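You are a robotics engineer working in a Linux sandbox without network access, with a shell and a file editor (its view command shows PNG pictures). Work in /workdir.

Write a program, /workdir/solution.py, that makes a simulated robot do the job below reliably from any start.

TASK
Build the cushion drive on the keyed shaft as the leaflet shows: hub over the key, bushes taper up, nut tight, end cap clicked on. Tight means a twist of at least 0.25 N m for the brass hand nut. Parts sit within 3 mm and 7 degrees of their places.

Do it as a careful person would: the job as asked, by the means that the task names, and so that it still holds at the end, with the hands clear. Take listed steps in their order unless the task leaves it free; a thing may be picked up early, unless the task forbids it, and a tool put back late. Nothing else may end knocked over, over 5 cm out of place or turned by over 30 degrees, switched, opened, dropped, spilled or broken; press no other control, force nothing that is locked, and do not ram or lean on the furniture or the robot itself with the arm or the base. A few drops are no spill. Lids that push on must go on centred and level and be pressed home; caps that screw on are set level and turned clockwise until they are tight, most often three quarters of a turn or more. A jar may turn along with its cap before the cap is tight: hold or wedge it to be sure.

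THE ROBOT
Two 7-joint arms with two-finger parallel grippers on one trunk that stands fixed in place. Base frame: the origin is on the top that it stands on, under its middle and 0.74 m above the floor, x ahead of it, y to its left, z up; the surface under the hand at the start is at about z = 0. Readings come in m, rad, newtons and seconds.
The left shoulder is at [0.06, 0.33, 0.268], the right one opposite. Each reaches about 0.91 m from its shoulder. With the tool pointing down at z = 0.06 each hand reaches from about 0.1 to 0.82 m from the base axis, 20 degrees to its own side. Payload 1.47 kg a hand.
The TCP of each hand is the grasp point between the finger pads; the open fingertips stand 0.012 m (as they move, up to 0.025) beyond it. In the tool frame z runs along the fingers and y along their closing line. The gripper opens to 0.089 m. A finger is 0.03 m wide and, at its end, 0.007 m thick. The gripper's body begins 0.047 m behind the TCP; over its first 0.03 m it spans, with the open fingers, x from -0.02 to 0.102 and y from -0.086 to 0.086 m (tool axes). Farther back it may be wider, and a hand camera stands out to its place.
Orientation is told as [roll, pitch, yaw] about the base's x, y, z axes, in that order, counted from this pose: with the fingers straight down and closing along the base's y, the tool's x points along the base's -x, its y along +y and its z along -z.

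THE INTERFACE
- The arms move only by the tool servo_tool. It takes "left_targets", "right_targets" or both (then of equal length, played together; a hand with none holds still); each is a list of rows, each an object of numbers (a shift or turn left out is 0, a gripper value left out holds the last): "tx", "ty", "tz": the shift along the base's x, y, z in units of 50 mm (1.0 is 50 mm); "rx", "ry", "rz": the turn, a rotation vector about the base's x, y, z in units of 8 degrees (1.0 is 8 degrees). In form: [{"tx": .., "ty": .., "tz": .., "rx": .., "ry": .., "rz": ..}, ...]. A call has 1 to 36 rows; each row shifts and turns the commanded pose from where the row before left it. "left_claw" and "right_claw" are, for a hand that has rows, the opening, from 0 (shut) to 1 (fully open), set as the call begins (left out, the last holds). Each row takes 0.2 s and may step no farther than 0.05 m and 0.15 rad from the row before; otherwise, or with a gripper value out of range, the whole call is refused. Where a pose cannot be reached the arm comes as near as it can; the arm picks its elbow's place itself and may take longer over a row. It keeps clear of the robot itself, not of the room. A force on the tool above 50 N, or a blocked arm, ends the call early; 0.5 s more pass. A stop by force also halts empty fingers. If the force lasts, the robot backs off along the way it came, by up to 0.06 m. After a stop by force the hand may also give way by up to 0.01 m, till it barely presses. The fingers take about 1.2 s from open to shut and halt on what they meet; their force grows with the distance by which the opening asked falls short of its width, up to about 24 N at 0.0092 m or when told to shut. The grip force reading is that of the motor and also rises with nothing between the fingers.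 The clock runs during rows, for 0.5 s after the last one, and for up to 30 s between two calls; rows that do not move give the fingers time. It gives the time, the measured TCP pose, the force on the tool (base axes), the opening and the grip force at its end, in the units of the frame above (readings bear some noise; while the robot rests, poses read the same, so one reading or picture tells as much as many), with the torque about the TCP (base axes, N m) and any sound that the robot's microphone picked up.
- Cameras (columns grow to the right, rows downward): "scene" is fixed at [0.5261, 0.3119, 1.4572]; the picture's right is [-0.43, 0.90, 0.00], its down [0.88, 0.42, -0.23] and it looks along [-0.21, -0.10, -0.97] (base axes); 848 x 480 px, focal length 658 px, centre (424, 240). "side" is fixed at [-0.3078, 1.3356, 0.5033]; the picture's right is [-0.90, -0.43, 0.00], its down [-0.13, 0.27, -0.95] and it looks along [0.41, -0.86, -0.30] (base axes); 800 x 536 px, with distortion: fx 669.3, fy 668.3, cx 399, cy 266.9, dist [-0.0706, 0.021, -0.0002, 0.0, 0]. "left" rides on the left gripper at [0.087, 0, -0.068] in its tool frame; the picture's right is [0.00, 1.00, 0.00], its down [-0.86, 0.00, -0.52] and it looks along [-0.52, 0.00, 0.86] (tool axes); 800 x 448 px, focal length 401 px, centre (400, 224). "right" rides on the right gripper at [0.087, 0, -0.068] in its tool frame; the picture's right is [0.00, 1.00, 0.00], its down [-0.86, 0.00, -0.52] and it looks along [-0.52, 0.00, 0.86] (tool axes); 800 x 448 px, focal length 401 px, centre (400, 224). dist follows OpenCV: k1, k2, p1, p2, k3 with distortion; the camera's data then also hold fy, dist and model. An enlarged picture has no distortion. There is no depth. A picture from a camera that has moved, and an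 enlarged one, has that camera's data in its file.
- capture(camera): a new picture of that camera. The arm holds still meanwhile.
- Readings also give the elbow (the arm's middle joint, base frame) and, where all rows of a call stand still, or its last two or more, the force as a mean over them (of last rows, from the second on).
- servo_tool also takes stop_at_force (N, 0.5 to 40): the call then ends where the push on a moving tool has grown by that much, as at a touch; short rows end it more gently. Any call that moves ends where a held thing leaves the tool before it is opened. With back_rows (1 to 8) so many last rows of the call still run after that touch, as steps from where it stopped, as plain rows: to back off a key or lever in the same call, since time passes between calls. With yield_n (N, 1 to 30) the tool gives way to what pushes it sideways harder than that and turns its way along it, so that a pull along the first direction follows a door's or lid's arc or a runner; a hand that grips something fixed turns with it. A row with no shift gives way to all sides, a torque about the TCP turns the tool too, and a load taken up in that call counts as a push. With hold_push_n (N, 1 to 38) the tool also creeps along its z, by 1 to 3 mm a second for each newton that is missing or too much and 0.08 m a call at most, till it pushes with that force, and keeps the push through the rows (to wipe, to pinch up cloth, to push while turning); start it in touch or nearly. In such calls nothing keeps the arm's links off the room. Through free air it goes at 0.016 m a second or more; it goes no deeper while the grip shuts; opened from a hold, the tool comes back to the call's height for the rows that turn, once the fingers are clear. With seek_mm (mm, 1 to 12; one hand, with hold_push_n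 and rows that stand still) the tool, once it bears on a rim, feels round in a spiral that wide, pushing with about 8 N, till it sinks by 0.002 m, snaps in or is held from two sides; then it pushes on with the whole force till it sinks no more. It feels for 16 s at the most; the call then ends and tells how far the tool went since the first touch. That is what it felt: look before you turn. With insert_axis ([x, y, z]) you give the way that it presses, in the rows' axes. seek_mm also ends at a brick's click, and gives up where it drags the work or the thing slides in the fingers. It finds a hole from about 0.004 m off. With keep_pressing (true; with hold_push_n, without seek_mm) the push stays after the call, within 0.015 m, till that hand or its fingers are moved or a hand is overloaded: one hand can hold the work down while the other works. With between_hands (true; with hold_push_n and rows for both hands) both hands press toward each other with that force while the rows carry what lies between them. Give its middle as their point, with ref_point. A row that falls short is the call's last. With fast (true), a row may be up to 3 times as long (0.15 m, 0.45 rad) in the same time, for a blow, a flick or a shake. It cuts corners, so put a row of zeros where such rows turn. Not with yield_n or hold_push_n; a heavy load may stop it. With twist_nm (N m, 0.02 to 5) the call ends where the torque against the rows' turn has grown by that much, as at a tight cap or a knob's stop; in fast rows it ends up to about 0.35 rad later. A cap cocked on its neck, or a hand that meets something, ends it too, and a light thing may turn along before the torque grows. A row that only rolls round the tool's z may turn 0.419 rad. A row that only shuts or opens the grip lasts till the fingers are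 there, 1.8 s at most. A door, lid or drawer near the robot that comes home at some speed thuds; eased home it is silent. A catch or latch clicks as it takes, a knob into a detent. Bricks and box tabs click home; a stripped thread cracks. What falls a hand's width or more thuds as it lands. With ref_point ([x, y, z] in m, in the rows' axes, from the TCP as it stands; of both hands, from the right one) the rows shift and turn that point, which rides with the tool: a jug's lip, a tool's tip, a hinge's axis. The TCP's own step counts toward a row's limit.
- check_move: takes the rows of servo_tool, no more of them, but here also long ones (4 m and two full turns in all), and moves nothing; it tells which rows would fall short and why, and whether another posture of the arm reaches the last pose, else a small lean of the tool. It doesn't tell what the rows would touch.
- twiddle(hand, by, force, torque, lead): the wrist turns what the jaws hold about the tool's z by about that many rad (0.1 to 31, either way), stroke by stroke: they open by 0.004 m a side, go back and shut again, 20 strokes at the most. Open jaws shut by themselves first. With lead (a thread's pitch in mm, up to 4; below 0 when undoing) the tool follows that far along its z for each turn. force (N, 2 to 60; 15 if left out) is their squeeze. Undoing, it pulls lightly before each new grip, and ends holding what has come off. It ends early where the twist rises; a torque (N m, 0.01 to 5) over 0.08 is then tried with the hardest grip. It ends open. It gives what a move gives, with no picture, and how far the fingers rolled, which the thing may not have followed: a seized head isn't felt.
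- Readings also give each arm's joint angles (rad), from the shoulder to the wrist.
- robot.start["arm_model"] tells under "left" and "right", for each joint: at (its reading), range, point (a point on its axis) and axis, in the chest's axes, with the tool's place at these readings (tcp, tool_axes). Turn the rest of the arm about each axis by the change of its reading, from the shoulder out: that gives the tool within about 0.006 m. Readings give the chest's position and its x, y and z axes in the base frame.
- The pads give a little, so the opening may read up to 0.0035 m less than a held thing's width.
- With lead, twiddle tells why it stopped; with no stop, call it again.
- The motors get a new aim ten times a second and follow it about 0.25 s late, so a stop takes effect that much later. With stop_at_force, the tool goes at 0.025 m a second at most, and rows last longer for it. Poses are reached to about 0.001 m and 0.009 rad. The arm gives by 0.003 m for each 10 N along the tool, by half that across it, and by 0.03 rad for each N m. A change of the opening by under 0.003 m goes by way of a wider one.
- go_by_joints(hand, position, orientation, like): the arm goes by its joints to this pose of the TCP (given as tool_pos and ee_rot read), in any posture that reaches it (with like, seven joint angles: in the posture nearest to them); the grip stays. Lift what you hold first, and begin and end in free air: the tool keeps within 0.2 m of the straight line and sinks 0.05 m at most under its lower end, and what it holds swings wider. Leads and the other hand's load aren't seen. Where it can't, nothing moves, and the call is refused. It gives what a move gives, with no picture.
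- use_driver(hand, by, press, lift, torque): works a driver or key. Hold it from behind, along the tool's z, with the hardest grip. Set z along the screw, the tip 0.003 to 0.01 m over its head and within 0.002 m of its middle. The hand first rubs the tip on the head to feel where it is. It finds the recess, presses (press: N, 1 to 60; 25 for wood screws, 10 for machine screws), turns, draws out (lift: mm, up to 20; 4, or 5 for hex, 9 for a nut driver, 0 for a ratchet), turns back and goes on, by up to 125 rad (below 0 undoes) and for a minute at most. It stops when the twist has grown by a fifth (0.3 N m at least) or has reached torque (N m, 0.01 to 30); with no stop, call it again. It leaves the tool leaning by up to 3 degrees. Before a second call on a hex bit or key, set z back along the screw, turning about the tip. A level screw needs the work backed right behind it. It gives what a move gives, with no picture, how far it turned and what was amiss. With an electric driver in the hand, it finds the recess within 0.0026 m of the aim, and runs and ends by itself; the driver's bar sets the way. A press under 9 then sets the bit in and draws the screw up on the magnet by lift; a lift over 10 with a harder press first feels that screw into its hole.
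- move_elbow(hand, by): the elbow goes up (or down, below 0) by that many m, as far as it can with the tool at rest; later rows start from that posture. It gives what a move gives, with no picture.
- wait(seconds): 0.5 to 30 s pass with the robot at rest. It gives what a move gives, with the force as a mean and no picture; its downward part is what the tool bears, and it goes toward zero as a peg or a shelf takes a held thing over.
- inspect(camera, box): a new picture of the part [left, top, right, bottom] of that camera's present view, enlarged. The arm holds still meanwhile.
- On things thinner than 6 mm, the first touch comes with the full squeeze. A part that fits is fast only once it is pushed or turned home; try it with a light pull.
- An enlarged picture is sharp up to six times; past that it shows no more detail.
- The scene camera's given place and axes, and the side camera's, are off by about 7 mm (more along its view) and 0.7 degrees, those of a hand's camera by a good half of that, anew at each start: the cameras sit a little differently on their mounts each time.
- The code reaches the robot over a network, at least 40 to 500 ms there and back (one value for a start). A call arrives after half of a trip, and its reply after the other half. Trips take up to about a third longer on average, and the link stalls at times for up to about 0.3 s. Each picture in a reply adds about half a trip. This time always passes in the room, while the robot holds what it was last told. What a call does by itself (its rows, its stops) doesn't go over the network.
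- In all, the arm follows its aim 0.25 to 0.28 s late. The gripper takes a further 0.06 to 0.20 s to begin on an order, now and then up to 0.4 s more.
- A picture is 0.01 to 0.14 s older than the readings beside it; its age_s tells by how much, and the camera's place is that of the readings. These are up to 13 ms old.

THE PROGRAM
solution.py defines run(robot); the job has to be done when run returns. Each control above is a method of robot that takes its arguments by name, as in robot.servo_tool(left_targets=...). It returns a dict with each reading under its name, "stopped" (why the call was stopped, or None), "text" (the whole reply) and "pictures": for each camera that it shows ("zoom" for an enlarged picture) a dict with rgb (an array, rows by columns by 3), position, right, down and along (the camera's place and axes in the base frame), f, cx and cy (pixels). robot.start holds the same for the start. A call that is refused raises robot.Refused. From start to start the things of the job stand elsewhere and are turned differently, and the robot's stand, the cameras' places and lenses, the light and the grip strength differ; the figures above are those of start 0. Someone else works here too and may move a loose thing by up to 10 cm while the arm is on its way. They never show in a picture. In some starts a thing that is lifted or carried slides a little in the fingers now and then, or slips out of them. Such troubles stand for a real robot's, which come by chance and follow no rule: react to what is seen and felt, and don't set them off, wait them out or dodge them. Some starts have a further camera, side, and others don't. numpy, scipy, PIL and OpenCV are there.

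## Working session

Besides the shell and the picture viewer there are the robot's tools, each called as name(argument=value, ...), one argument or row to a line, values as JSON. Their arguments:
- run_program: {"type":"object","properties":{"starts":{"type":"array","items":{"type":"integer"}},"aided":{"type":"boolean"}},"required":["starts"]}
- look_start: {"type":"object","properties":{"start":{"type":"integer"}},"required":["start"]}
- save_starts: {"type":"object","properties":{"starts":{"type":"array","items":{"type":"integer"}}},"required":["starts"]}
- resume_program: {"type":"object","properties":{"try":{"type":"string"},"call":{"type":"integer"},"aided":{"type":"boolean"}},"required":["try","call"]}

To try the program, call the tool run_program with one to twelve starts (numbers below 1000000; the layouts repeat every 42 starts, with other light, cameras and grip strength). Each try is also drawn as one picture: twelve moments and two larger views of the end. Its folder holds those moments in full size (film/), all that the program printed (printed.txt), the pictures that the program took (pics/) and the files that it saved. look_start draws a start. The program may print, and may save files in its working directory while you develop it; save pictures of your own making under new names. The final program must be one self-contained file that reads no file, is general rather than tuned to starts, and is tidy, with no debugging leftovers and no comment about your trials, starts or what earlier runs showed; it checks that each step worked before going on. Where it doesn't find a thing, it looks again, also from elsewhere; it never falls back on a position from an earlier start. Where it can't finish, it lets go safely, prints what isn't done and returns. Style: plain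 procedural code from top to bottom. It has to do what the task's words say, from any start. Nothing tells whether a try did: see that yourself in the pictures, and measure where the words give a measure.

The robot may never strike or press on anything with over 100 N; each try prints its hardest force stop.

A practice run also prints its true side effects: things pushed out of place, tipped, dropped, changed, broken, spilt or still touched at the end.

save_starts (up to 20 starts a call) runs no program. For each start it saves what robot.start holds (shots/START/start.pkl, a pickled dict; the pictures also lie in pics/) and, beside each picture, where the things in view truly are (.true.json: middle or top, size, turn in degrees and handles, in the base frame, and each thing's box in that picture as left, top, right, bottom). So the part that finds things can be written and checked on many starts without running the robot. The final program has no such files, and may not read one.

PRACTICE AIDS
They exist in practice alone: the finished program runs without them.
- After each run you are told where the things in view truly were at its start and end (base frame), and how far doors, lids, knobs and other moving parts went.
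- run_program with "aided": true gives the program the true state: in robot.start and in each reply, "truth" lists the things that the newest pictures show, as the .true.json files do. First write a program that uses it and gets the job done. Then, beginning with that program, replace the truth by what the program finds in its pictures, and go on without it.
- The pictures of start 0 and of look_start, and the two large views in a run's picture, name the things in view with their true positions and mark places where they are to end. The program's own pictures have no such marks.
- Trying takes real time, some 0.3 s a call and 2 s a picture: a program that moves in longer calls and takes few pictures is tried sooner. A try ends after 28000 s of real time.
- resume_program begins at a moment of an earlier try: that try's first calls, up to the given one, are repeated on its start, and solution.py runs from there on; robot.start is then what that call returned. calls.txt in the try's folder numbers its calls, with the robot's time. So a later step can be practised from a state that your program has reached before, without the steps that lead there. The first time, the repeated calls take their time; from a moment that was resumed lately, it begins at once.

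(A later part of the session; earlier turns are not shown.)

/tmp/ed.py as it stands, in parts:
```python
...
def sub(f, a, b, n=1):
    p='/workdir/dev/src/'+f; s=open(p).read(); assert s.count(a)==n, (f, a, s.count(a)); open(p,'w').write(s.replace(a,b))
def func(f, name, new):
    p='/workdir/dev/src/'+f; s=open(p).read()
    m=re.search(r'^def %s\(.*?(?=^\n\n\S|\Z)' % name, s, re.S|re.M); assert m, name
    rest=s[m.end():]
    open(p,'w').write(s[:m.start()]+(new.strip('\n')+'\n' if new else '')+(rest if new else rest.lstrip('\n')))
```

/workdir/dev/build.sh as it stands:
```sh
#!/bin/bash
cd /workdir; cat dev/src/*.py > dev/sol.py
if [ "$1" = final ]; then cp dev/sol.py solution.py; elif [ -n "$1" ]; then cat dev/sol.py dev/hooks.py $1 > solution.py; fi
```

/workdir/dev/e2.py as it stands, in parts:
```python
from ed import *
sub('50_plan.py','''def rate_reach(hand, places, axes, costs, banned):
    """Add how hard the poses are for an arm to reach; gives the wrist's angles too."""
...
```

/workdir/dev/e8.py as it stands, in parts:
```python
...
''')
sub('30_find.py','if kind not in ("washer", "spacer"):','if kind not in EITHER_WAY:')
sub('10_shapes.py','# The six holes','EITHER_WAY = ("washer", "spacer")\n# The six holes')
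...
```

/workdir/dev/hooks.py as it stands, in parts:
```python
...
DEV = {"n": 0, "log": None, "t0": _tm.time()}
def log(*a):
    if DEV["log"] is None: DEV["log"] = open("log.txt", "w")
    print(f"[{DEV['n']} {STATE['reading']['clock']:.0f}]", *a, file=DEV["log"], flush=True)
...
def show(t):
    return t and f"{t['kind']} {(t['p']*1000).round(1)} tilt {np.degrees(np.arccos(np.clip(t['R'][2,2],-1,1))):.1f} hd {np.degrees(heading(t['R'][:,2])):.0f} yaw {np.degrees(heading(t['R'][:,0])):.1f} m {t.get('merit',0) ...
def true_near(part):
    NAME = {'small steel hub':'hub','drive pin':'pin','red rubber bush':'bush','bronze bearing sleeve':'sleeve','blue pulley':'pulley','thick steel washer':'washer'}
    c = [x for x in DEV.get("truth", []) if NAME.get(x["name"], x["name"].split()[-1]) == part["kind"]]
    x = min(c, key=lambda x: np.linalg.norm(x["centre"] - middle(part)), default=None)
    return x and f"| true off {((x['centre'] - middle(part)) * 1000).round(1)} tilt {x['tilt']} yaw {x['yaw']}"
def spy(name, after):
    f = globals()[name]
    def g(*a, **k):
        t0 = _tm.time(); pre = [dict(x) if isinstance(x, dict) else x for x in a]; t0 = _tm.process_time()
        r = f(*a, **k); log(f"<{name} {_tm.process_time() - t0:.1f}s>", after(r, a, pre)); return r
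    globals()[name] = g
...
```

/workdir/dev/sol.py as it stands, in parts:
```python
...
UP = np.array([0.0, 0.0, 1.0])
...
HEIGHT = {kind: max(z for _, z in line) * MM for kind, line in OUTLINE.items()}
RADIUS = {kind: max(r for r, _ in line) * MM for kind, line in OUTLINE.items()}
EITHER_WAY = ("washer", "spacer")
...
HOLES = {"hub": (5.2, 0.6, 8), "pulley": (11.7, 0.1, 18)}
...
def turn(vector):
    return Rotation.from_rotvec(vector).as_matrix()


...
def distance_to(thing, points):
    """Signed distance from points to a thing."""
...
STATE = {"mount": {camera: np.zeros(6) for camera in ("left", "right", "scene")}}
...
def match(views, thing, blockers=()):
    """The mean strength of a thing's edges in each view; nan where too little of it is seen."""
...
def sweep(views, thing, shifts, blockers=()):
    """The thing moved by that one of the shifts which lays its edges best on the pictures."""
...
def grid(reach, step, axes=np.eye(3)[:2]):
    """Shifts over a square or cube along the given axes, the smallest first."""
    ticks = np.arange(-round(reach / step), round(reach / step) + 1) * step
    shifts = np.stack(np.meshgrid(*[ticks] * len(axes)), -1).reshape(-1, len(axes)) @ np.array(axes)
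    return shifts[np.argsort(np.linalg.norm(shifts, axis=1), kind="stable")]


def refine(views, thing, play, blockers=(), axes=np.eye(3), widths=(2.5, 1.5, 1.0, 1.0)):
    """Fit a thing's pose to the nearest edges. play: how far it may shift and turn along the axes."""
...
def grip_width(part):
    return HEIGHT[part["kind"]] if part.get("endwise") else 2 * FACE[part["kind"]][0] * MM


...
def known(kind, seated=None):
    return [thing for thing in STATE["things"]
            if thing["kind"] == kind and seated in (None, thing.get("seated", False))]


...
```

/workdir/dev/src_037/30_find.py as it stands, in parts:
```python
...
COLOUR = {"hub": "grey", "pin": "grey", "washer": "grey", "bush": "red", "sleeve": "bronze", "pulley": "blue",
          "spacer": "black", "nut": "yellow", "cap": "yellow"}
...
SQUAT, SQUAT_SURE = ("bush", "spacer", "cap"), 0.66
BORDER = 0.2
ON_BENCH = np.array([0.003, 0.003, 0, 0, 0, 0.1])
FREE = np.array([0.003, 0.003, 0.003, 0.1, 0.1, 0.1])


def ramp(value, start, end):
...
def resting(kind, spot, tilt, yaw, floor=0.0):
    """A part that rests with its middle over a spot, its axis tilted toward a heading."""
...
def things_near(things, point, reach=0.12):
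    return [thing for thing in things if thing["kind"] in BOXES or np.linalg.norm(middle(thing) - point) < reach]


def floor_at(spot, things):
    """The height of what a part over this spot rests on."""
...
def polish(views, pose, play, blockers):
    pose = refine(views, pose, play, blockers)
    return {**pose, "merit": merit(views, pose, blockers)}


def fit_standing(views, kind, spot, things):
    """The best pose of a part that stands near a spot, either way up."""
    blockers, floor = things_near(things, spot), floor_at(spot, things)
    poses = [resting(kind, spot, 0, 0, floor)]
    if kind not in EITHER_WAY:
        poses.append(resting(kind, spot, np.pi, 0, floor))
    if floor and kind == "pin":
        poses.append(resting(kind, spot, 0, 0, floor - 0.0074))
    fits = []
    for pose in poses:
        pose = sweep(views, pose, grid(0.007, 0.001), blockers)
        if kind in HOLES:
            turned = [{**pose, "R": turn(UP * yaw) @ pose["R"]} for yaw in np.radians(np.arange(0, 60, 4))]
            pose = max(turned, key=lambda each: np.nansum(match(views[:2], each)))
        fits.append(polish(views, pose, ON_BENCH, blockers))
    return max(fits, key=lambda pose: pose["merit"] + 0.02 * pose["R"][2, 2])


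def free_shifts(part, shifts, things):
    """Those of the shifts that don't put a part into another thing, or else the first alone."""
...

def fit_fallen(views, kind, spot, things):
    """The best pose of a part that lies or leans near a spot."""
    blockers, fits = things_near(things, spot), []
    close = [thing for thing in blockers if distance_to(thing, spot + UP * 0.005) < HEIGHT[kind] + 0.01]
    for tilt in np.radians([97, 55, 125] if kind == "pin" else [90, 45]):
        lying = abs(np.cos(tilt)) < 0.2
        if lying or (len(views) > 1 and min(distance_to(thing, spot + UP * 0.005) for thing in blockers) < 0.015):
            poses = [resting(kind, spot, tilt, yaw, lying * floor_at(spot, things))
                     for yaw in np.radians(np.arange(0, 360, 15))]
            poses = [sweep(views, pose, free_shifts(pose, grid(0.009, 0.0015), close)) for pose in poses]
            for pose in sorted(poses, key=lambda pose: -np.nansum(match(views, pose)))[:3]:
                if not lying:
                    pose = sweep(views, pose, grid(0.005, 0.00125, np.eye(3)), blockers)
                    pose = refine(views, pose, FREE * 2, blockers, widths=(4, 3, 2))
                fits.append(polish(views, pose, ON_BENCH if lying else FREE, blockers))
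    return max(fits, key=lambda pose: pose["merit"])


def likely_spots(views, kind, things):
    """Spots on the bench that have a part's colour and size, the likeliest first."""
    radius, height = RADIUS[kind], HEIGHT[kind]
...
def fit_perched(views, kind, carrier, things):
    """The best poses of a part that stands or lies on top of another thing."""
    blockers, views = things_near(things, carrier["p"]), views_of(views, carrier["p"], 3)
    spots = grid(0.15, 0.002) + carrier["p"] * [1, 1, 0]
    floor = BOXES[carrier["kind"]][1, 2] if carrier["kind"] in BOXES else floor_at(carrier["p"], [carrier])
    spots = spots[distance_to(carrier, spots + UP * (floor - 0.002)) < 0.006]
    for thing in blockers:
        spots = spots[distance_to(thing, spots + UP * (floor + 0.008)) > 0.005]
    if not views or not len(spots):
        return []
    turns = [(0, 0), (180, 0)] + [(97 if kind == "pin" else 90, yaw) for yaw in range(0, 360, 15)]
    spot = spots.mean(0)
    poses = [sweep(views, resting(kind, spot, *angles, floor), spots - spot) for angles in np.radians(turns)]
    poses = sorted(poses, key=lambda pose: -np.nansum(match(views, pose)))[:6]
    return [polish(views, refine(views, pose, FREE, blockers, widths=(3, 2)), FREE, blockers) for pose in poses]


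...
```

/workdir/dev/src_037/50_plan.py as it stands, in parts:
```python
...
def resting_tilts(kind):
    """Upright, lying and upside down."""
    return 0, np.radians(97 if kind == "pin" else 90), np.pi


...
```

```bash
cd /workdir/dev; grep -n "97\b" src/*.py | cut -c1-170; cat > e3.py <<'E'
from ed import *
sub('30_find.py','''BORDER = 0.2
''','''BORDER = 0.2
# The tilt in degrees of a part that lies on its side; one that is propped on something may have one of the others.
LYING = {**dict.fromkeys(COLOUR, 90), "pin": 97, "sleeve": 98, "hub": 133}
PROPPED = {**dict.fromkeys(COLOUR, (22, 45)), "pin": (55, 125), "hub": (12, 28, 45), "pulley": (9, 21, 35)}
''')
func('30_find.py','fit_standing','''
def face_the_holes(views, part):
    """Turn a part about its axis till its holes, if it has any, lie best on the pictures."""
    turns = np.radians(np.arange(0, 60 if part["kind"] in HOLES else 1, 4))
    return max([{**part, "R": part["R"] @ turn(UP * angle)} for angle in turns],
               key=lambda pose: np.nansum(match(views[:2], pose)))


def fit_standing(views, kind, spot, things):
    """The best pose of a part that stands near a spot, either way up."""
    blockers, floor = things_near(things, spot), floor_at(spot, things)
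    poses = [resting(kind, spot, 0, 0, floor)]
    if kind not in EITHER_WAY:
        poses.append(resting(kind, spot, np.pi, 0, floor))
    if floor and kind == "pin":
        poses.append(resting(kind, spot, 0, 0, floor - 0.0074))
    poses = [face_the_holes(views, sweep(views, pose, grid(0.007, 0.001), blockers)) for pose in poses]
    fits = [polish(views, pose, ON_BENCH, blockers) for pose in poses]
    return max(fits, key=lambda pose: pose["merit"] + 0.02 * pose["R"][2, 2])
''')
func('30_find.py','fit_fallen','''
def fit_fallen(views, kind, spot, things):
    """The best pose of a part that lies or leans near a spot."""
    blockers, fits = things_near(things, spot), []
    gaps = np.array([distance_to(thing, spot + UP * 0.005) for thing in blockers])
    close = [thing for thing, gap in zip(blockers, gaps) if gap < HEIGHT[kind] + 0.01]
    propped = len(views) > 1 and gaps.min() < max(0.015, RADIUS[kind])
    for tilt in (LYING[kind], *PROPPED[kind] * bool(propped)):
        lying = tilt == LYING[kind]
        poses = [resting(kind, spot, np.radians(tilt), yaw, lying * floor_at(spot, things))
                 for yaw in np.radians(np.arange(0, 360, 15 if tilt > 30 else 30))]
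        poses = [sweep(views, pose, free_shifts(pose, grid(0.009, 0.0015), close)) for pose in poses]
        for pose in sorted(poses, key=lambda pose: -np.nansum(match(views, pose)))[:3]:
            pose = face_the_holes(views, pose)
            if not lying:
                pose = sweep(views, pose, grid(0.005, 0.00125, np.eye(3)), blockers)
                pose = face_the_holes(views, refine(views, pose, FREE * 2, blockers, widths=(4, 3, 2)))
            fits.append(polish(views, pose, ON_BENCH if lying else FREE, blockers))
    return max(fits, key=lambda pose: pose["merit"])
''')
sub('30_find.py','[(97 if kind == "pin" else 90, yaw) for yaw','[(LYING[kind], yaw) for yaw')
sub('50_plan.py','return 0, np.radians(97 if kind == "pin" else 90), np.pi','return 0, np.radians(LYING[kind]), np.pi')
E
python3 e3.py; ./build.sh; python3 tfind.py 037 290 | head -4
```

```text
src/10_shapes.py:42:SEAT = {"hub": 0.0277, "pin": 0.0283, "bush": 0.0395, "sleeve": 0.0357, "pulley": 0.0397, "washer": 0.0742,
src/30_find.py:267:    for tilt in np.radians([97, 55, 125] if kind == "pin" else [90, 45]):
src/30_find.py:329:    turns = [(0, 0), (180, 0)] + [(97 if kind == "pin" else 90, yaw) for yaw in range(0, 360, 15)]
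src/50_plan.py:213:    return 0, np.radians(97 if kind == "pin" else 90), np.pi
src/70_handle.py:171:    return np.linalg.norm(part["p"] - before["p"]) < 0.004 and part["R"][:, 2] @ before["R"][:, 2] > 0.997
037 290 86 3/3 2s hub [295.7 208.6 0. ] tilt 0.0 hd -175 yaw 60.5 m 0.61 None err  | old m 0.61
037 290 108 3/20 14s hub [306.4 166.7 10. ] tilt 9.8 hd 88 yaw 111.6 m 0.60 None err  | old m 0.27
037 290 181 3/13 14s hub [306.5 167. 10.5] tilt 9.7 hd 91 yaw 111.4 m 0.64 None err  | old m 0.35
037 290 226 3/3 11s [] [] err  | old m 0.38Traceback (most recent call last):
  File "/workdir/dev/tfind.py", line 36, in <module>
    print(r,s,looks[0],f'{used[0]}/{len(V)}',f'{time.process_time()-t0:.0f}s',re.sub(r' +',' ',str(new and show(new[0]))),new and new[0].get('seated'),'err',off,'| old m',old and old.split()[-1],flush=True)
    ~~~~~^^^^^^^^^^^^^^^^^^^^^^^^^^^^^^^^^^^^^^^^^^^^^^^^^^^^^^^^^^^^^^^^^^^^^^^^^^^^^^^^^^^^^^^^^^^^^^^^^^^^^^^^^^^^^^^^^^^^^^^^^^^^^^^^^^^^^^^^^^^^^^^^^^^^^^^^^^^^^^^^^^^^^^^^^^^^^^^^^^^^^^^^^^^^^^^^^^^^^
BrokenPipeError: [Errno 32] Broken pipe
Exception ignored on flushing sys.stdout:
BrokenPipeError: [Errno 32] Broken pipe
```

```bash
cd /workdir/dev; cat > p_hubdrop.py <<'E'
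RNG = np.random.default_rng()
DROPS = {"hub": 4}
LAST = "hub"
_carry, _move2, _fit_all = carry, move, fit_all
def carry(hand, part, goal):
    if DROPS.get(part["kind"]) and np.linalg.norm((goal[0] - known("shaft")[0]["p"])[:2]) < 0.07:
        DEV["drop"] = part
    r = _carry(hand, part, goal); DEV.pop("drop", None); return r
def move(hand, poses, *a, **k):
    part = DEV.pop("drop", None)
    if part is None: return _move2(hand, poses, *a, **k)
    DROPS[part["kind"]] -= 1
    away = np.array([np.linalg.norm((p[0] - known("shaft")[0]["p"])[:2]) for p in poses])
    n = int(np.argmin(abs(away - RNG.uniform(0.01, 0.15)))) + 1
    _move2(hand, poses[:n], *a, **k)
    log("NOTE inject", show(part), "away", away[n - 1].round(3))
    _move2(hand, poses[n:n + 3] or [STATE["aim"][hand]], speed=0.15, width=grip_width(part) + 0.012)
    _move2(hand, [STATE["aim"][hand]], width=0)
    return False
def fit_all(kind):
    _fit_all(kind)
    if kind == LAST: raise RuntimeError("test over, fitted")
spy("find_again", lambda r, a, pre: ["NOTE " + str(true_near(t)) for t in known(a[0], False)][-1:])
E
./build.sh /workdir/dev/p_hubdrop.py
```

```text
(no output)
```

run_program(
  starts=[38,1,5,12,22,27,30],
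  aided=true,
)

```text
start 38: the program ran to its end; ended at 1242 s after 513 calls; force stops 0; side effects: none; picture: runs/038_start38/film.png
truly, at the start (base frame, m): small steel hub middle [0.225, 0.2, 0.023], turned 151.0 degrees; drive pin middle [0.42, 0.064, 0.008], turned -172.0 degrees; red rubber bush middle [0.439, 0.235, 0.011], turned -78.0 degrees; drive pin middle [0.172, 0.314, 0.018], turned 29.0 degrees; red rubber bush middle [0.371, -0.099, 0.011], turned 158.0 degrees; drive pin middle [0.379, 0.434, 0.018], turned 59.0 degrees; red rubber bush middle [0.369, -0.279, 0.011], turned 130.0 degrees; drive pin middle [0.505, 0.293, 0.018], turned -178.0 degrees; red rubber bush middle [0.346, -0.215, 0.011], turned 114.0 degrees; drive pin middle [0.365, 0.308, 0.018], turned 0.0 degrees; red rubber bush middle [0.437, -0.055, 0.011], turned 130.0 degrees; drive pin middle [0.201, 0.073, 0.018], turned 40.0 degrees; red rubber bush middle [0.417, -0.106, 0.011], turned 157.0 degrees; bronze bearing sleeve middle [0.272, 0.337, 0.019], turned -11.0 degrees; blue pulley middle [0.161, -0.082, 0.016], turned -35.0 degrees; thick steel washer middle [0.182, -0.351, 0.004], turned -50.0 degrees
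truly, at the end (base frame, m): small steel hub middle [0.293, 0.209, 0.028], turned 118.0 degrees; drive pin middle [0.42, 0.064, 0.008], turned -172.0 degrees; red rubber bush middle [0.439, 0.235, 0.011], turned -78.0 degrees; drive pin middle [0.172, 0.314, 0.018], turned 29.0 degrees; red rubber bush middle [0.371, -0.099, 0.011], turned 158.0 degrees; drive pin middle [0.379, 0.434, 0.018], turned 59.0 degrees; red rubber bush middle [0.369, -0.279, 0.011], turned 130.0 degrees; drive pin middle [0.505, 0.293, 0.018], turned -178.0 degrees; red rubber bush middle [0.346, -0.215, 0.011], turned 114.0 degrees; drive pin middle [0.365, 0.308, 0.018], turned 0.0 degrees; red rubber bush middle [0.437, -0.055, 0.011], turned 130.0 degrees; drive pin middle [0.201, 0.073, 0.018], turned 40.0 degrees; red rubber bush middle [0.417, -0.106, 0.011], turned 157.0 degrees; bronze bearing sleeve middle [0.272, 0.337, 0.019], turned -11.0 degrees; blue pulley middle [0.161, -0.082, 0.016], turned -35.0 degrees; thick steel washer middle [0.182, -0.351, 0.004], turned -50.0 degrees
Not done: hub, pin, bush, sleeve, pulley, washer, spacer, nut, cap; a hub could not be fitted.
snapped False 1242 s, real 2269

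start 1: the program ran to its end; ended at 761 s after 340 calls; force stops 1, the hardest at 50 N; side effects: none; picture: runs/038_start1/film.png
truly, at the start (base frame, m): small steel hub middle [0.492, 0.371, 0.023], turned 100.0 degrees; drive pin middle [0.299, 0.242, 0.018], turned 30.0 degrees; red rubber bush middle [0.417, 0.088, 0.011], turned 117.0 degrees; drive pin middle [0.355, 0.306, 0.018], turned -116.0 degrees; red rubber bush middle [0.354, 0.161, 0.011], turned 19.0 degrees; drive pin middle [0.465, 0.018, 0.018], turned -84.0 degrees; red rubber bush middle [0.479, 0.108, 0.011], turned -53.0 degrees; drive pin middle [0.212, 0.326, 0.018], turned 33.0 degrees; red rubber bush middle [0.485, -0.225, 0.011], turned 87.0 degrees; drive pin middle [0.464, 0.228, 0.018], turned 8.0 degrees; red rubber bush middle [0.296, 0.192, 0.011], turned -29.0 degrees; drive pin middle [0.298, 0.346, 0.018], turned 108.0 degrees; red rubber bush middle [0.303, -0.064, 0.011], turned -18.0 degrees; bronze bearing sleeve middle [0.127, 0.47, 0.019], turned -55.0 degrees; blue pulley middle [0.165, -0.142, 0.016], turned 142.0 degrees; thick steel washer middle [0.312, -0.219, 0.004], turned -122.0 degrees
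truly, at the end (base frame, m): small steel hub middle [0.3, 0.05, 0.051], turned -90.0 degrees; drive pin middle [0.299, 0.242, 0.018], turned 30.0 degrees; red rubber bush middle [0.422, 0.084, 0.011], turned 129.0 degrees; drive pin middle [0.355, 0.306, 0.018], turned -116.0 degrees; red rubber bush middle [0.355, 0.189, 0.011], turned -37.0 degrees; drive pin middle [0.465, 0.018, 0.018], turned -84.0 degrees; red rubber bush middle [0.479, 0.108, 0.011], turned -53.0 degrees; drive pin middle [0.212, 0.326, 0.018], turned 33.0 degrees; red rubber bush middle [0.485, -0.225, 0.011], turned 87.0 degrees; drive pin middle [0.464, 0.228, 0.018], turned 8.0 degrees; red rubber bush middle [0.293, 0.198, 0.011], turned -35.0 degrees; drive pin middle [0.298, 0.346, 0.018], turned 108.0 degrees; red rubber bush middle [0.303, -0.064, 0.011], turned -18.0 degrees; bronze bearing sleeve middle [0.127, 0.47, 0.019], turned -55.0 degrees; blue pulley middle [0.165, -0.142, 0.016], turned 142.0 degrees; thick steel washer middle [0.312, -0.219, 0.004], turned -122.0 degrees
Not done: hub, pin, bush, sleeve, pulley, washer, spacer, nut, cap; test over, fitted.
snapped False 761 s, real 1875

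start 5: the program ran to its end; ended at 1163 s after 477 calls; force stops 0; side effects: none; picture: runs/038_start5/film.png
truly, at the start (base frame, m): small steel hub middle [0.132, 0.07, 0.023], turned -88.0 degrees; drive pin middle [0.213, 0.208, 0.018], turned -67.0 degrees; red rubber bush middle [0.329, 0.126, 0.011], turned -48.0 degrees; drive pin middle [0.342, 0.447, 0.018], turned -41.0 degrees; red rubber bush middle [0.39, 0.004, 0.011], turned 109.0 degrees; drive pin middle [0.214, 0.147, 0.018], turned -94.0 degrees; red rubber bush middle [0.403, 0.083, 0.011], turned 37.0 degrees; drive pin middle [0.173, 0.191, 0.018], turned -38.0 degrees; red rubber bush middle [0.336, 0.029, 0.011], turned -55.0 degrees; drive pin middle [0.3, 0.229, 0.018], turned 6.0 degrees; red rubber bush middle [0.121, -0.146, 0.011], turned -70.0 degrees; drive pin middle [0.431, 0.136, 0.018], turned 150.0 degrees; red rubber bush middle [0.029, -0.202, 0.011], turned 103.0 degrees; bronze bearing sleeve middle [0.429, 0.235, 0.019], turned -140.0 degrees; blue pulley middle [0.245, -0.18, 0.016], turned -70.0 degrees; thick steel washer middle [0.285, -0.333, 0.004], turned -32.0 degrees
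truly, at the end (base frame, m): small steel hub middle [0.11, 0.109, 0.028], turned -61.0 degrees; drive pin middle [0.213, 0.208, 0.018], turned -67.0 degrees; red rubber bush middle [0.329, 0.126, 0.011], turned -48.0 degrees; drive pin middle [0.342, 0.447, 0.018], turned -41.0 degrees; red rubber bush middle [0.39, 0.004, 0.011], turned 109.0 degrees; drive pin middle [0.214, 0.147, 0.018], turned -94.0 degrees; red rubber bush middle [0.403, 0.083, 0.011], turned 37.0 degrees; drive pin middle [0.173, 0.191, 0.018], turned -38.0 degrees; red rubber bush middle [0.336, 0.029, 0.011], turned -55.0 degrees; drive pin middle [0.3, 0.229, 0.018], turned 6.0 degrees; red rubber bush middle [0.121, -0.146, 0.011], turned -70.0 degrees; drive pin middle [0.431, 0.136, 0.018], turned 150.0 degrees; red rubber bush middle [0.029, -0.202, 0.011], turned 103.0 degrees; bronze bearing sleeve middle [0.429, 0.235, 0.019], turned -140.0 degrees; blue pulley middle [0.245, -0.18, 0.016], turned -70.0 degrees; thick steel washer middle [0.285, -0.333, 0.004], turned -32.0 degrees
Not done: hub, pin, bush, sleeve, pulley, washer, spacer, nut, cap; a hub could not be fitted.
snapped False 1162 s, real 2051

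start 12: the program ran to its end; ended at 1372 s after 500 calls; force stops 0; side effects: none; picture: runs/038_start12/film.png
truly, at the start (base frame, m): small steel hub middle [0.215, 0.61, 0.023], turned 18.0 degrees; drive pin middle [0.403, 0.17, 0.008], turned -169.0 degrees; red rubber bush middle [0.292, 0.297, 0.011], turned 59.0 degrees; drive pin middle [0.485, 0.303, 0.018], turned -61.0 degrees; red rubber bush middle [0.377, -0.207, 0.011], turned 7.0 degrees; drive pin middle [0.187, 0.463, 0.018], turned 111.0 degrees; red rubber bush middle [0.179, 0.168, 0.011], turned 142.0 degrees; drive pin middle [0.196, 0.21, 0.018], turned -76.0 degrees; red rubber bush middle [0.499, 0.183, 0.011], turned 169.0 degrees; drive pin middle [0.192, 0.05, 0.018], turned -103.0 degrees; red rubber bush middle [0.135, 0.141, 0.011], turned -1.0 degrees; drive pin middle [0.445, 0.58, 0.018], turned -64.0 degrees; red rubber bush middle [0.442, 0.071, 0.011], turned 70.0 degrees; bronze bearing sleeve middle [0.328, 0.542, 0.019], turned -93.0 degrees; blue pulley middle [0.265, -0.064, 0.016], turned 2.0 degrees; thick steel washer middle [0.139, -0.149, 0.004], turned -14.0 degrees
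truly, at the end (base frame, m): small steel hub middle [0.347, 0.302, 0.028], turned -8.0 degrees; drive pin middle [0.403, 0.17, 0.008], turned -169.0 degrees; red rubber bush middle [0.29, 0.294, 0.011], turned 60.0 degrees; drive pin middle [0.485, 0.303, 0.018], turned -61.0 degrees; red rubber bush middle [0.377, -0.207, 0.011], turned 7.0 degrees; drive pin middle [0.187, 0.463, 0.018], turned 111.0 degrees; red rubber bush middle [0.179, 0.168, 0.011], turned 142.0 degrees; drive pin middle [0.196, 0.21, 0.018], turned -76.0 degrees; red rubber bush middle [0.499, 0.183, 0.011], turned 169.0 degrees; drive pin middle [0.192, 0.05, 0.018], turned -103.0 degrees; red rubber bush middle [0.135, 0.141, 0.011], turned -1.0 degrees; drive pin middle [0.445, 0.58, 0.018], turned -64.0 degrees; red rubber bush middle [0.442, 0.071, 0.011], turned 70.0 degrees; bronze bearing sleeve middle [0.328, 0.542, 0.019], turned -93.0 degrees; blue pulley middle [0.265, -0.064, 0.016], turned 2.0 degrees; thick steel washer middle [0.139, -0.149, 0.004], turned -14.0 degrees
Not done: hub, pin, bush, sleeve, pulley, washer, spacer, nut, cap; a hub could not be fitted.
snapped False 1372 s, real 2723

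start 22: the program ran to its end; ended at 1178 s after 501 calls; force stops 0; side effects: none; picture: runs/038_start22/film.png
truly, at the start (base frame, m): small steel hub middle [0.325, 0.2, 0.023], turned 49.0 degrees; drive pin middle [0.376, -0.077, 0.018], turned 111.0 degrees; red rubber bush middle [0.124, 0.018, 0.011], turned -116.0 degrees; drive pin middle [0.464, 0.118, 0.008], turned -123.0 degrees; red rubber bush middle [0.234, -0.272, 0.011], turned 48.0 degrees; drive pin middle [0.22, 0.319, 0.018], turned -141.0 degrees; red rubber bush middle [0.428, -0.17, 0.011], turned -110.0 degrees; drive pin middle [0.374, -0.012, 0.018], turned 31.0 degrees; red rubber bush middle [0.497, -0.162, 0.011], turned 153.0 degrees; drive pin middle [0.195, -0.027, 0.018], turned -118.0 degrees; red rubber bush middle [0.298, -0.194, 0.011], turned 164.0 degrees; drive pin middle [0.42, -0.086, 0.018], turned 51.0 degrees; red rubber bush middle [0.546, -0.334, 0.011], turned 30.0 degrees; bronze bearing sleeve middle [0.534, 0.198, 0.019], turned -6.0 degrees; blue pulley middle [0.1, -0.133, 0.016], turned -177.0 degrees; thick steel washer middle [0.176, -0.458, 0.004], turned -153.0 degrees
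truly, at the end (base frame, m): small steel hub middle [0.317, 0.075, 0.028], turned 3.0 degrees; drive pin middle [0.376, -0.077, 0.018], turned 111.0 degrees; red rubber bush middle [0.124, 0.018, 0.011], turned -116.0 degrees; drive pin middle [0.464, 0.118, 0.008], turned -123.0 degrees; red rubber bush middle [0.234, -0.272, 0.011], turned 48.0 degrees; drive pin middle [0.22, 0.319, 0.018], turned -141.0 degrees; red rubber bush middle [0.428, -0.17, 0.011], turned -110.0 degrees; drive pin middle [0.409, -0.036, 0.008], turned 59.0 degrees; red rubber bush middle [0.497, -0.162, 0.011], turned 153.0 degrees; drive pin middle [0.195, -0.027, 0.018], turned -118.0 degrees; red rubber bush middle [0.298, -0.194, 0.011], turned 164.0 degrees; drive pin middle [0.42, -0.086, 0.018], turned 51.0 degrees; red rubber bush middle [0.546, -0.334, 0.011], turned 30.0 degrees; bronze bearing sleeve middle [0.534, 0.198, 0.019], turned -6.0 degrees; blue pulley middle [0.1, -0.133, 0.016], turned -177.0 degrees; thick steel washer middle [0.176, -0.458, 0.004], turned -153.0 degrees
Not done: hub, pin, bush, sleeve, pulley, washer, spacer, nut, cap; a hub could not be found.
snapped False 1178 s, real 2032

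start 27: the program ran to its end; ended at 682 s after 290 calls; force stops 0; side effects: none; picture: runs/038_start27/film.png
truly, at the start (base frame, m): small steel hub middle [0.131, 0.144, 0.023], turned 66.0 degrees; drive pin middle [0.33, 0.416, 0.018], turned -174.0 degrees; red rubber bush middle [0.191, 0.019, 0.011], turned 58.0 degrees; drive pin middle [0.299, 0.169, 0.018], turned 13.0 degrees; red rubber bush middle [0.501, 0.02, 0.011], turned -9.0 degrees; drive pin middle [0.292, 0.268, 0.018], turned 120.0 degrees; red rubber bush middle [0.506, -0.021, 0.011], turned -88.0 degrees; drive pin middle [0.353, 0.205, 0.018], turned -98.0 degrees; red rubber bush middle [0.217, -0.06, 0.011], turned -10.0 degrees; drive pin middle [0.359, 0.278, 0.018], turned 61.0 degrees; red rubber bush middle [0.477, 0.172, 0.011], turned 156.0 degrees; drive pin middle [0.293, -0.053, 0.018], turned 102.0 degrees; red rubber bush middle [0.56, -0.269, 0.011], turned 114.0 degrees; bronze bearing sleeve middle [0.195, 0.273, 0.019], turned -12.0 degrees; blue pulley middle [0.291, -0.173, 0.016], turned -95.0 degrees; thick steel washer middle [0.246, -0.329, 0.004], turned 167.0 degrees
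truly, at the end (base frame, m): small steel hub middle [0.057, 0.128, 0.028], turned -146.0 degrees; drive pin middle [0.33, 0.416, 0.018], turned -174.0 degrees; red rubber bush middle [0.189, 0.017, 0.011], turned 64.0 degrees; drive pin middle [0.299, 0.169, 0.018], turned 13.0 degrees; red rubber bush middle [0.501, 0.02, 0.011], turned -9.0 degrees; drive pin middle [0.292, 0.268, 0.018], turned 120.0 degrees; red rubber bush middle [0.506, -0.021, 0.011], turned -88.0 degrees; drive pin middle [0.353, 0.205, 0.018], turned -98.0 degrees; red rubber bush middle [0.217, -0.06, 0.011], turned -10.0 degrees; drive pin middle [0.359, 0.278, 0.018], turned 61.0 degrees; red rubber bush middle [0.477, 0.172, 0.011], turned 156.0 degrees; drive pin middle [0.293, -0.053, 0.018], turned 102.0 degrees; red rubber bush middle [0.56, -0.269, 0.011], turned 114.0 degrees; bronze bearing sleeve middle [0.195, 0.273, 0.019], turned -12.0 degrees; blue pulley middle [0.291, -0.173, 0.016], turned -95.0 degrees; thick steel washer middle [0.246, -0.329, 0.004], turned 167.0 degrees
Not done: hub, pin, bush, sleeve, pulley, washer, spacer, nut, cap; a hub could not be fitted.
snapped False 682 s, real 1393

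start 30: the program ran to its end; ended at 356 s after 195 calls; force stops 0; side effects: none; picture: runs/038_start30/film.png
truly, at the start (base frame, m): small steel hub middle [0.295, 0.212, 0.023], turned 42.0 degrees; drive pin middle [0.378, 0.097, 0.018], turned 173.0 degrees; red rubber bush middle [0.31, -0.201, 0.011], turned -75.0 degrees; drive pin middle [0.146, 0.256, 0.018], turned -180.0 degrees; red rubber bush middle [0.504, 0.046, 0.011], turned 83.0 degrees; drive pin middle [0.164, 0.059, 0.018], turned -89.0 degrees; red rubber bush middle [0.573, -0.221, 0.011], turned 0.0 degrees; drive pin middle [0.177, 0.195, 0.018], turned 178.0 degrees; red rubber bush middle [0.416, -0.144, 0.011], turned -167.0 degrees; drive pin middle [0.479, 0.464, 0.018], turned -143.0 degrees; red rubber bush middle [0.479, -0.021, 0.011], turned 27.0 degrees; drive pin middle [0.175, -0.007, 0.018], turned 134.0 degrees; red rubber bush middle [0.535, -0.11, 0.011], turned 72.0 degrees; bronze bearing sleeve middle [0.366, 0.364, 0.019], turned -153.0 degrees; blue pulley middle [0.288, -0.094, 0.016], turned -178.0 degrees; thick steel washer middle [0.305, -0.265, 0.004], turned 6.0 degrees
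truly, at the end (base frame, m): small steel hub middle [0.3, 0.05, 0.051], turned -90.0 degrees; drive pin middle [0.378, 0.097, 0.018], turned 173.0 degrees; red rubber bush middle [0.31, -0.201, 0.011], turned -75.0 degrees; drive pin middle [0.146, 0.256, 0.018], turned -180.0 degrees; red rubber bush middle [0.504, 0.046, 0.011], turned 83.0 degrees; drive pin middle [0.164, 0.059, 0.018], turned -89.0 degrees; red rubber bush middle [0.573, -0.221, 0.011], turned 0.0 degrees; drive pin middle [0.177, 0.195, 0.018], turned 178.0 degrees; red rubber bush middle [0.416, -0.144, 0.011], turned -167.0 degrees; drive pin middle [0.479, 0.464, 0.018], turned -143.0 degrees; red rubber bush middle [0.479, -0.021, 0.011], turned 27.0 degrees; drive pin middle [0.175, -0.007, 0.018], turned 134.0 degrees; red rubber bush middle [0.535, -0.11, 0.011], turned 72.0 degrees; bronze bearing sleeve middle [0.366, 0.364, 0.019], turned -153.0 degrees; blue pulley middle [0.288, -0.094, 0.016], turned -178.0 degrees; thick steel washer middle [0.305, -0.265, 0.004], turned 6.0 degrees
Not done: hub, pin, bush, sleeve, pulley, washer, spacer, nut, cap; test over, fitted.
snapped False 356 s, real 603
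```

```bash
cd /workdir/dev; for s in 38 1 5 12 22 27 30; do echo == $s; grep "NOTE inject\|<find_again\|choose_plan.*None\|draw_out\|passed its\|leant" ../runs/038_start$s/log.txt | sed 's/  */ /g' | cut -c1-150 | head -14; done
```

```text
== 38
[80 142] NOTE inject hub [245.3 171.1 51. ] tilt 2.5 hd 180 yaw 81.9 m 0.62 away 0.131
[95 161] <find_again 16.0s> ['hub [244.6 173.5 9. ] tilt 8.6 hd 90 yaw 82.3 m 0.65']
[95 161] <find_again 16.0s> ['NOTE | true off [ 0.4 0. -1. ] tilt 9 yaw 173.0']
[107 193] NOTE inject hub [267. 128.6 111.2] tilt 8.2 hd 108 yaw 116.9 m 0.57 away 0.091
[121 212] <find_again 17.1s> ['hub [261.8 170. 9.5] tilt 9.1 hd 90 yaw 110.4 m 0.63']
[121 212] <find_again 17.1s> ['NOTE | true off [ 0.3 0.3 -0.5] tilt 9 yaw -160.0']
[131 245] NOTE inject hub [299.3 93.5 144.2] tilt 2.5 hd 98 yaw 168.4 m 0.59 away 0.044
[175 363] <find_again 171.4s> ['hub [290.6 239.2 43.9] tilt 133.0 hd -86 yaw 88.2 m 0.36']
[175 363] <find_again 171.4s> ['NOTE | true off [ -0.8 -11.3 -0.1] tilt 133 yaw 113.0']
[190 403] <find_again 8.2s> ['hub [289.6 227.1 43.9] tilt 133.0 hd -88 yaw 75.1 m 0.55']
[190 403] <find_again 8.2s> ['NOTE | true off [ 0.6 0.9 -0.1] tilt 133 yaw 113.0']
[210 439] <find_again 15.5s> ['hub [285.1 226.6 43.9] tilt 133.0 hd -79 yaw 63.6 m 0.59']
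[210 439] <find_again 15.5s> ['NOTE | true off [-0.5 0. -0.1] tilt 133 yaw 107.0']
[230 488] <find_again 14.8s> ['hub [286.4 226.1 43.9] tilt 133.0 hd -79 yaw 62.7 m 0.56']
== 1
[81 147] NOTE inject hub [363.6 111.1 141.2] tilt 0.1 hd -53 yaw -143.2 m 0.69 away 0.089
[95 167] <find_again 2.3s> ['hub [356.7 107.4 16. ] tilt 0.0 hd -45 yaw -150.5 m 0.54']
[95 167] <find_again 2.3s> ['NOTE | true off [-0.7 -0.4 2.7] tilt 3 yaw -60.0']
[106 183] NOTE inject hub [348.2 99.4 150.7] tilt 0.1 hd 159 yaw -155.5 m 0.40 away 0.067
[120 202] <find_again 2.3s> ['hub [357. 98. 16.] tilt 0.0 hd -169 yaw -173.7 m 0.59']
[120 202] <find_again 2.3s> ['NOTE | true off [-1. 0. -0.2] tilt 0 yaw -84.0']
[131 216] NOTE inject hub [353.4 99. 150.4] tilt 0.9 hd -50 yaw -173.8 m 0.54 away 0.074
[145 236] <find_again 17.7s> ['hub [348.5 94.1 21.9] tilt 9.5 hd 73 yaw -174.8 m 0.57']
[145 236] <find_again 17.7s> ['NOTE | true off [-0.7 0.2 0.2] tilt 9 yaw -84.0']
[157 267] NOTE inject hub [348.4 99.7 139.3] tilt 9.5 hd 76 yaw -174.4 m 0.52 away 0.078
[223 439] <find_again 258.1s> ['hub [317.3 90.1 61.4] tilt 133.2 hd -106 yaw 75.2 m 0.29']
[223 439] <find_again 258.1s> ['NOTE | true off [ 9.4 28.2 26.5] tilt 53 yaw -64.0']
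[291 648] <find_again 223.9s> ['hub [317. 90. 62.5] tilt 134.4 hd -107 yaw 74.9 m 0.33']
[291 648] <find_again 223.9s> ['NOTE | true off [ 9.9 27.8 25.7] tilt 53 yaw -64.0']
== 5
[79 156] NOTE inject hub [130.5 70.6 90.6] tilt 0.1 hd 58 yaw -178.6 m 0.69 away 0.138
[94 184] <find_again 2.3s> ['hub [124.6 66.9 -0. ] tilt 0.0 hd -95 yaw -178.6 m 0.74']
[94 184] <find_again 2.3s> ['NOTE | true off [-0.6 0.1 -0.2] tilt 0 yaw -89.0']
[105 202] NOTE inject hub [125.6 69. 51.1] tilt 0.8 hd -14 yaw -178.5 m 0.56 away 0.142
[119 223] <find_again 2.2s> ['hub [131.2 65.5 -0. ] tilt 0.0 hd -109 yaw -178.3 m 0.75']
[119 223] <find_again 2.2s> ['NOTE | true off [-0.2 0.5 -0.2] tilt 0 yaw -88.0']
[131 246] NOTE inject hub [222.2 11. 154.6] tilt 0.4 hd -15 yaw -179.3 m 0.55 away 0.03
[145 268] <find_again 47.2s> ['hub [108.4 127.1 43.9] tilt 133.0 hd -85 yaw 43.7 m 0.48']
[145 268] <find_again 47.2s> ['NOTE | true off [-1.7 -0.2 -0.1] tilt 133 yaw -66.0']
[165 327] <find_again 12.1s> ['hub [107.3 126.6 43.9] tilt 133.0 hd -87 yaw 75.5 m 0.55']
[165 327] <find_again 12.1s> ['NOTE | true off [-0.1 0.4 -0.1] tilt 133 yaw -65.0']
[185 376] <find_again 11.6s> ['hub [107.5 126.5 43.9] tilt 133.0 hd -87 yaw 75.5 m 0.55']
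[185 376] <find_again 11.6s> ['NOTE | true off [-0.3 0.5 -0.1] tilt 133 yaw -65.0']
[257 538] <find_again 53.1s> ['hub [107.1 126.5 43.9] tilt 133.0 hd -87 yaw 75.7 m 0.56']
== 12
[81 146] NOTE inject hub [313. 299. 42.1] tilt 0.1 hd -142 yaw -137.8 m 0.64 away 0.15
[95 167] <find_again 82.8s> ['hub [313.2 292.1 17.1] tilt 16.1 hd -19 yaw -20.3 m 0.48']
[95 167] <find_again 82.8s> ['NOTE | true off [ 0.7 0. -0.4] tilt 18 yaw -51.0']
[108 213] NOTE inject hub [329.6 268.8 85.8] tilt 6.1 hd -26 yaw -24.5 m 0.45 away 0.122
[122 232] <find_again 15.9s> ['hub [327.1 269.3 18.1] tilt 20.4 hd 29 yaw -139.8 m 0.52']
[122 232] <find_again 15.9s> ['NOTE | true off [-0.2 0.7 -0.9] tilt 19 yaw -51.0']
[135 266] NOTE inject hub [337.9 247.1 86.9] tilt 6.6 hd 24 yaw -150.4 m 0.55 away 0.113
[149 285] <find_again 16.2s> ['hub [339.1 270.1 16.9] tilt 17.8 hd 29 yaw -171.9 m 0.53']
[149 285] <find_again 16.2s> ['NOTE | true off [-0.3 -0.5 -1. ] tilt 18 yaw -80.0']
[161 319] NOTE inject hub [329.4 200.2 141.4] tilt 4.5 hd 14 yaw -176.1 m 0.57 away 0.064
[227 488] <find_again 169.7s> []
[227 488] <find_again 169.7s> []
[237 530] <find_again 15.0s> ['hub [338.9 318.1 43.9] tilt 133.0 hd -60 yaw 61.1 m 0.54']
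[237 530] <find_again 15.0s> ['NOTE | true off [-0.3 0.7 -0.1] tilt 133 yaw -8.0']
== 22
[80 142] NOTE inject hub [308.1 -27.4 145.1] tilt 0.3 hd -56 yaw -172.6 m 0.54 away 0.024
[95 166] <find_again 7.8s> ['hub [332.7 214.2 4.5] tilt 6.9 hd -47 yaw 25.8 m 0.53']
[95 166] <find_again 7.8s> ['NOTE | true off [-0.6 1.8 -4.6] tilt 0 yaw -66.0']
[117 208] NOTE inject hub [335.3 40.6 144.5] tilt 2.3 hd -69 yaw -171.7 m 0.33 away 0.096
[132 233] <find_again 17.3s> ['hub [328. 12.4 19.2] tilt 11.9 hd 92 yaw 177.5 m 0.58']
[132 233] <find_again 17.3s> ['NOTE | true off [ 0.2 -0.2 0. ] tilt 12 yaw -93.0']
[144 268] NOTE inject hub [318.7 -2.9 144.7] tilt 8.4 hd 89 yaw 178.7 m 0.52 away 0.056
[158 285] <find_again 46.2s> ['hub [ 22.6 -176.6 61. ] tilt 139.5 hd 30 yaw -146.1 m 0.37']
[158 285] <find_again 46.2s> ['NOTE | true off [280.2 244.2 -15.3] tilt 133 yaw 4.0']
[175 342] <find_again 2.7s> ['hub [297.8 76.5 43.9] tilt 133.0 hd -9 yaw 128.5 m 0.56']
[175 342] <find_again 2.7s> ['NOTE | true off [ 1.4 1.2 -0.1] tilt 133 yaw 4.0']
[196 382] <find_again 20.8s> ['hub [299.2 76. 43.9] tilt 133.0 hd -4 yaw 138.3 m 0.55']
[196 382] <find_again 20.8s> ['NOTE | true off [-0.2 -0.9 -0.1] tilt 133 yaw 2.0']
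[225 472] <find_again 51.0s> ['hub [299.6 76.4 43.9] tilt 133.0 hd -4 yaw 137.6 m 0.48']
== 27
[80 151] NOTE inject hub [203.7 86.8 49.9] tilt 8.5 hd 51 yaw -94.4 m 0.63 away 0.101
[94 173] <find_again 14.9s> ['hub [206.1 80.8 10.4] tilt 11.3 hd -180 yaw -102.0 m 0.73']
[94 173] <find_again 14.9s> ['NOTE | true off [ 0.4 -0.8 -0.2] tilt 11 yaw -12.0']
[104 204] NOTE inject hub [204.8 81.8 61.1] tilt 11.3 hd 180 yaw -102.0 m 0.59 away 0.107
[118 224] <find_again 14.8s> ['hub [191.5 81.8 9. ] tilt 9.5 hd -178 yaw -102.0 m 0.72']
[118 224] <find_again 14.8s> ['NOTE | true off [ 0.3 -0.7 0.1] tilt 10 yaw -12.0']
[129 259] NOTE inject hub [242.2 61.8 147.6] tilt 6.7 hd 168 yaw -141.1 m 0.60 away 0.061
[143 279] <find_again 4.1s> ['hub [ 43.3 106.7 43.9] tilt 133.0 hd -8 yaw -88.3 m 0.58']
[143 279] <find_again 4.1s> ['NOTE | true off [-0.2 -0.4 -0.1] tilt 133 yaw -147.0']
[143 279] <choose_plan 48.3s> None
[143 279] <choose_plan 35.6s> None
[152 324] <find_again 7.6s> ['hub [ 44.1 106.9 43.9] tilt 133.0 hd -14 yaw 103.7 m 0.48']
[152 324] <find_again 7.6s> ['NOTE | true off [-0.6 1.4 -0.1] tilt 133 yaw -147.0']
[177 391] <find_again 3.9s> ['hub [ 39.8 124.3 43.9] tilt 133.0 hd -31 yaw 106.1 m 0.58']
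== 30
[82 143] NOTE inject hub [304.9 171.8 47.7] tilt 0.1 hd -30 yaw -120.2 m 0.51 away 0.121
[97 165] <find_again 16.9s> ['hub [306.9 172.9 9.1] tilt 8.7 hd 90 yaw -121.6 m 0.61']
[97 165] <find_again 16.9s> ['NOTE | true off [ 0.1 -0.4 -1.1] tilt 9 yaw -31.0']
[107 195] NOTE inject hub [312.5 150.5 116. ] tilt 2.9 hd 77 yaw -157.5 m 0.51 away 0.105
[121 217] <find_again 17.6s> ['hub [316.2 164.7 9.8] tilt 9.5 hd 90 yaw -161.2 m 0.56']
[121 217] <find_again 17.6s> ['NOTE | true off [-0.2 -0.5 -0.8] tilt 10 yaw -71.0']
[131 246] NOTE inject hub [315.3 169.6 61.8] tilt 9.7 hd 91 yaw -161.0 m 0.52 away 0.071
[145 266] <find_again 2.0s> ['hub [312.9 180.8 0. ] tilt 0.0 hd -84 yaw -159.8 m 0.59']
[145 266] <find_again 2.0s> ['NOTE | true off [ 0.1 -0.8 -0.3] tilt 0 yaw -70.0']
[156 282] NOTE inject hub [313.2 178.2 84. ] tilt 0.2 hd 164 yaw -169.7 m 0.48 away 0.128
[170 303] <find_again 17.9s> ['hub [313.8 174.8 9. ] tilt 8.6 hd 90 yaw -169.6 m 0.57']
[170 303] <find_again 17.9s> ['NOTE | true off [-0.8 -0.3 -1. ] tilt 9 yaw -79.0']
```

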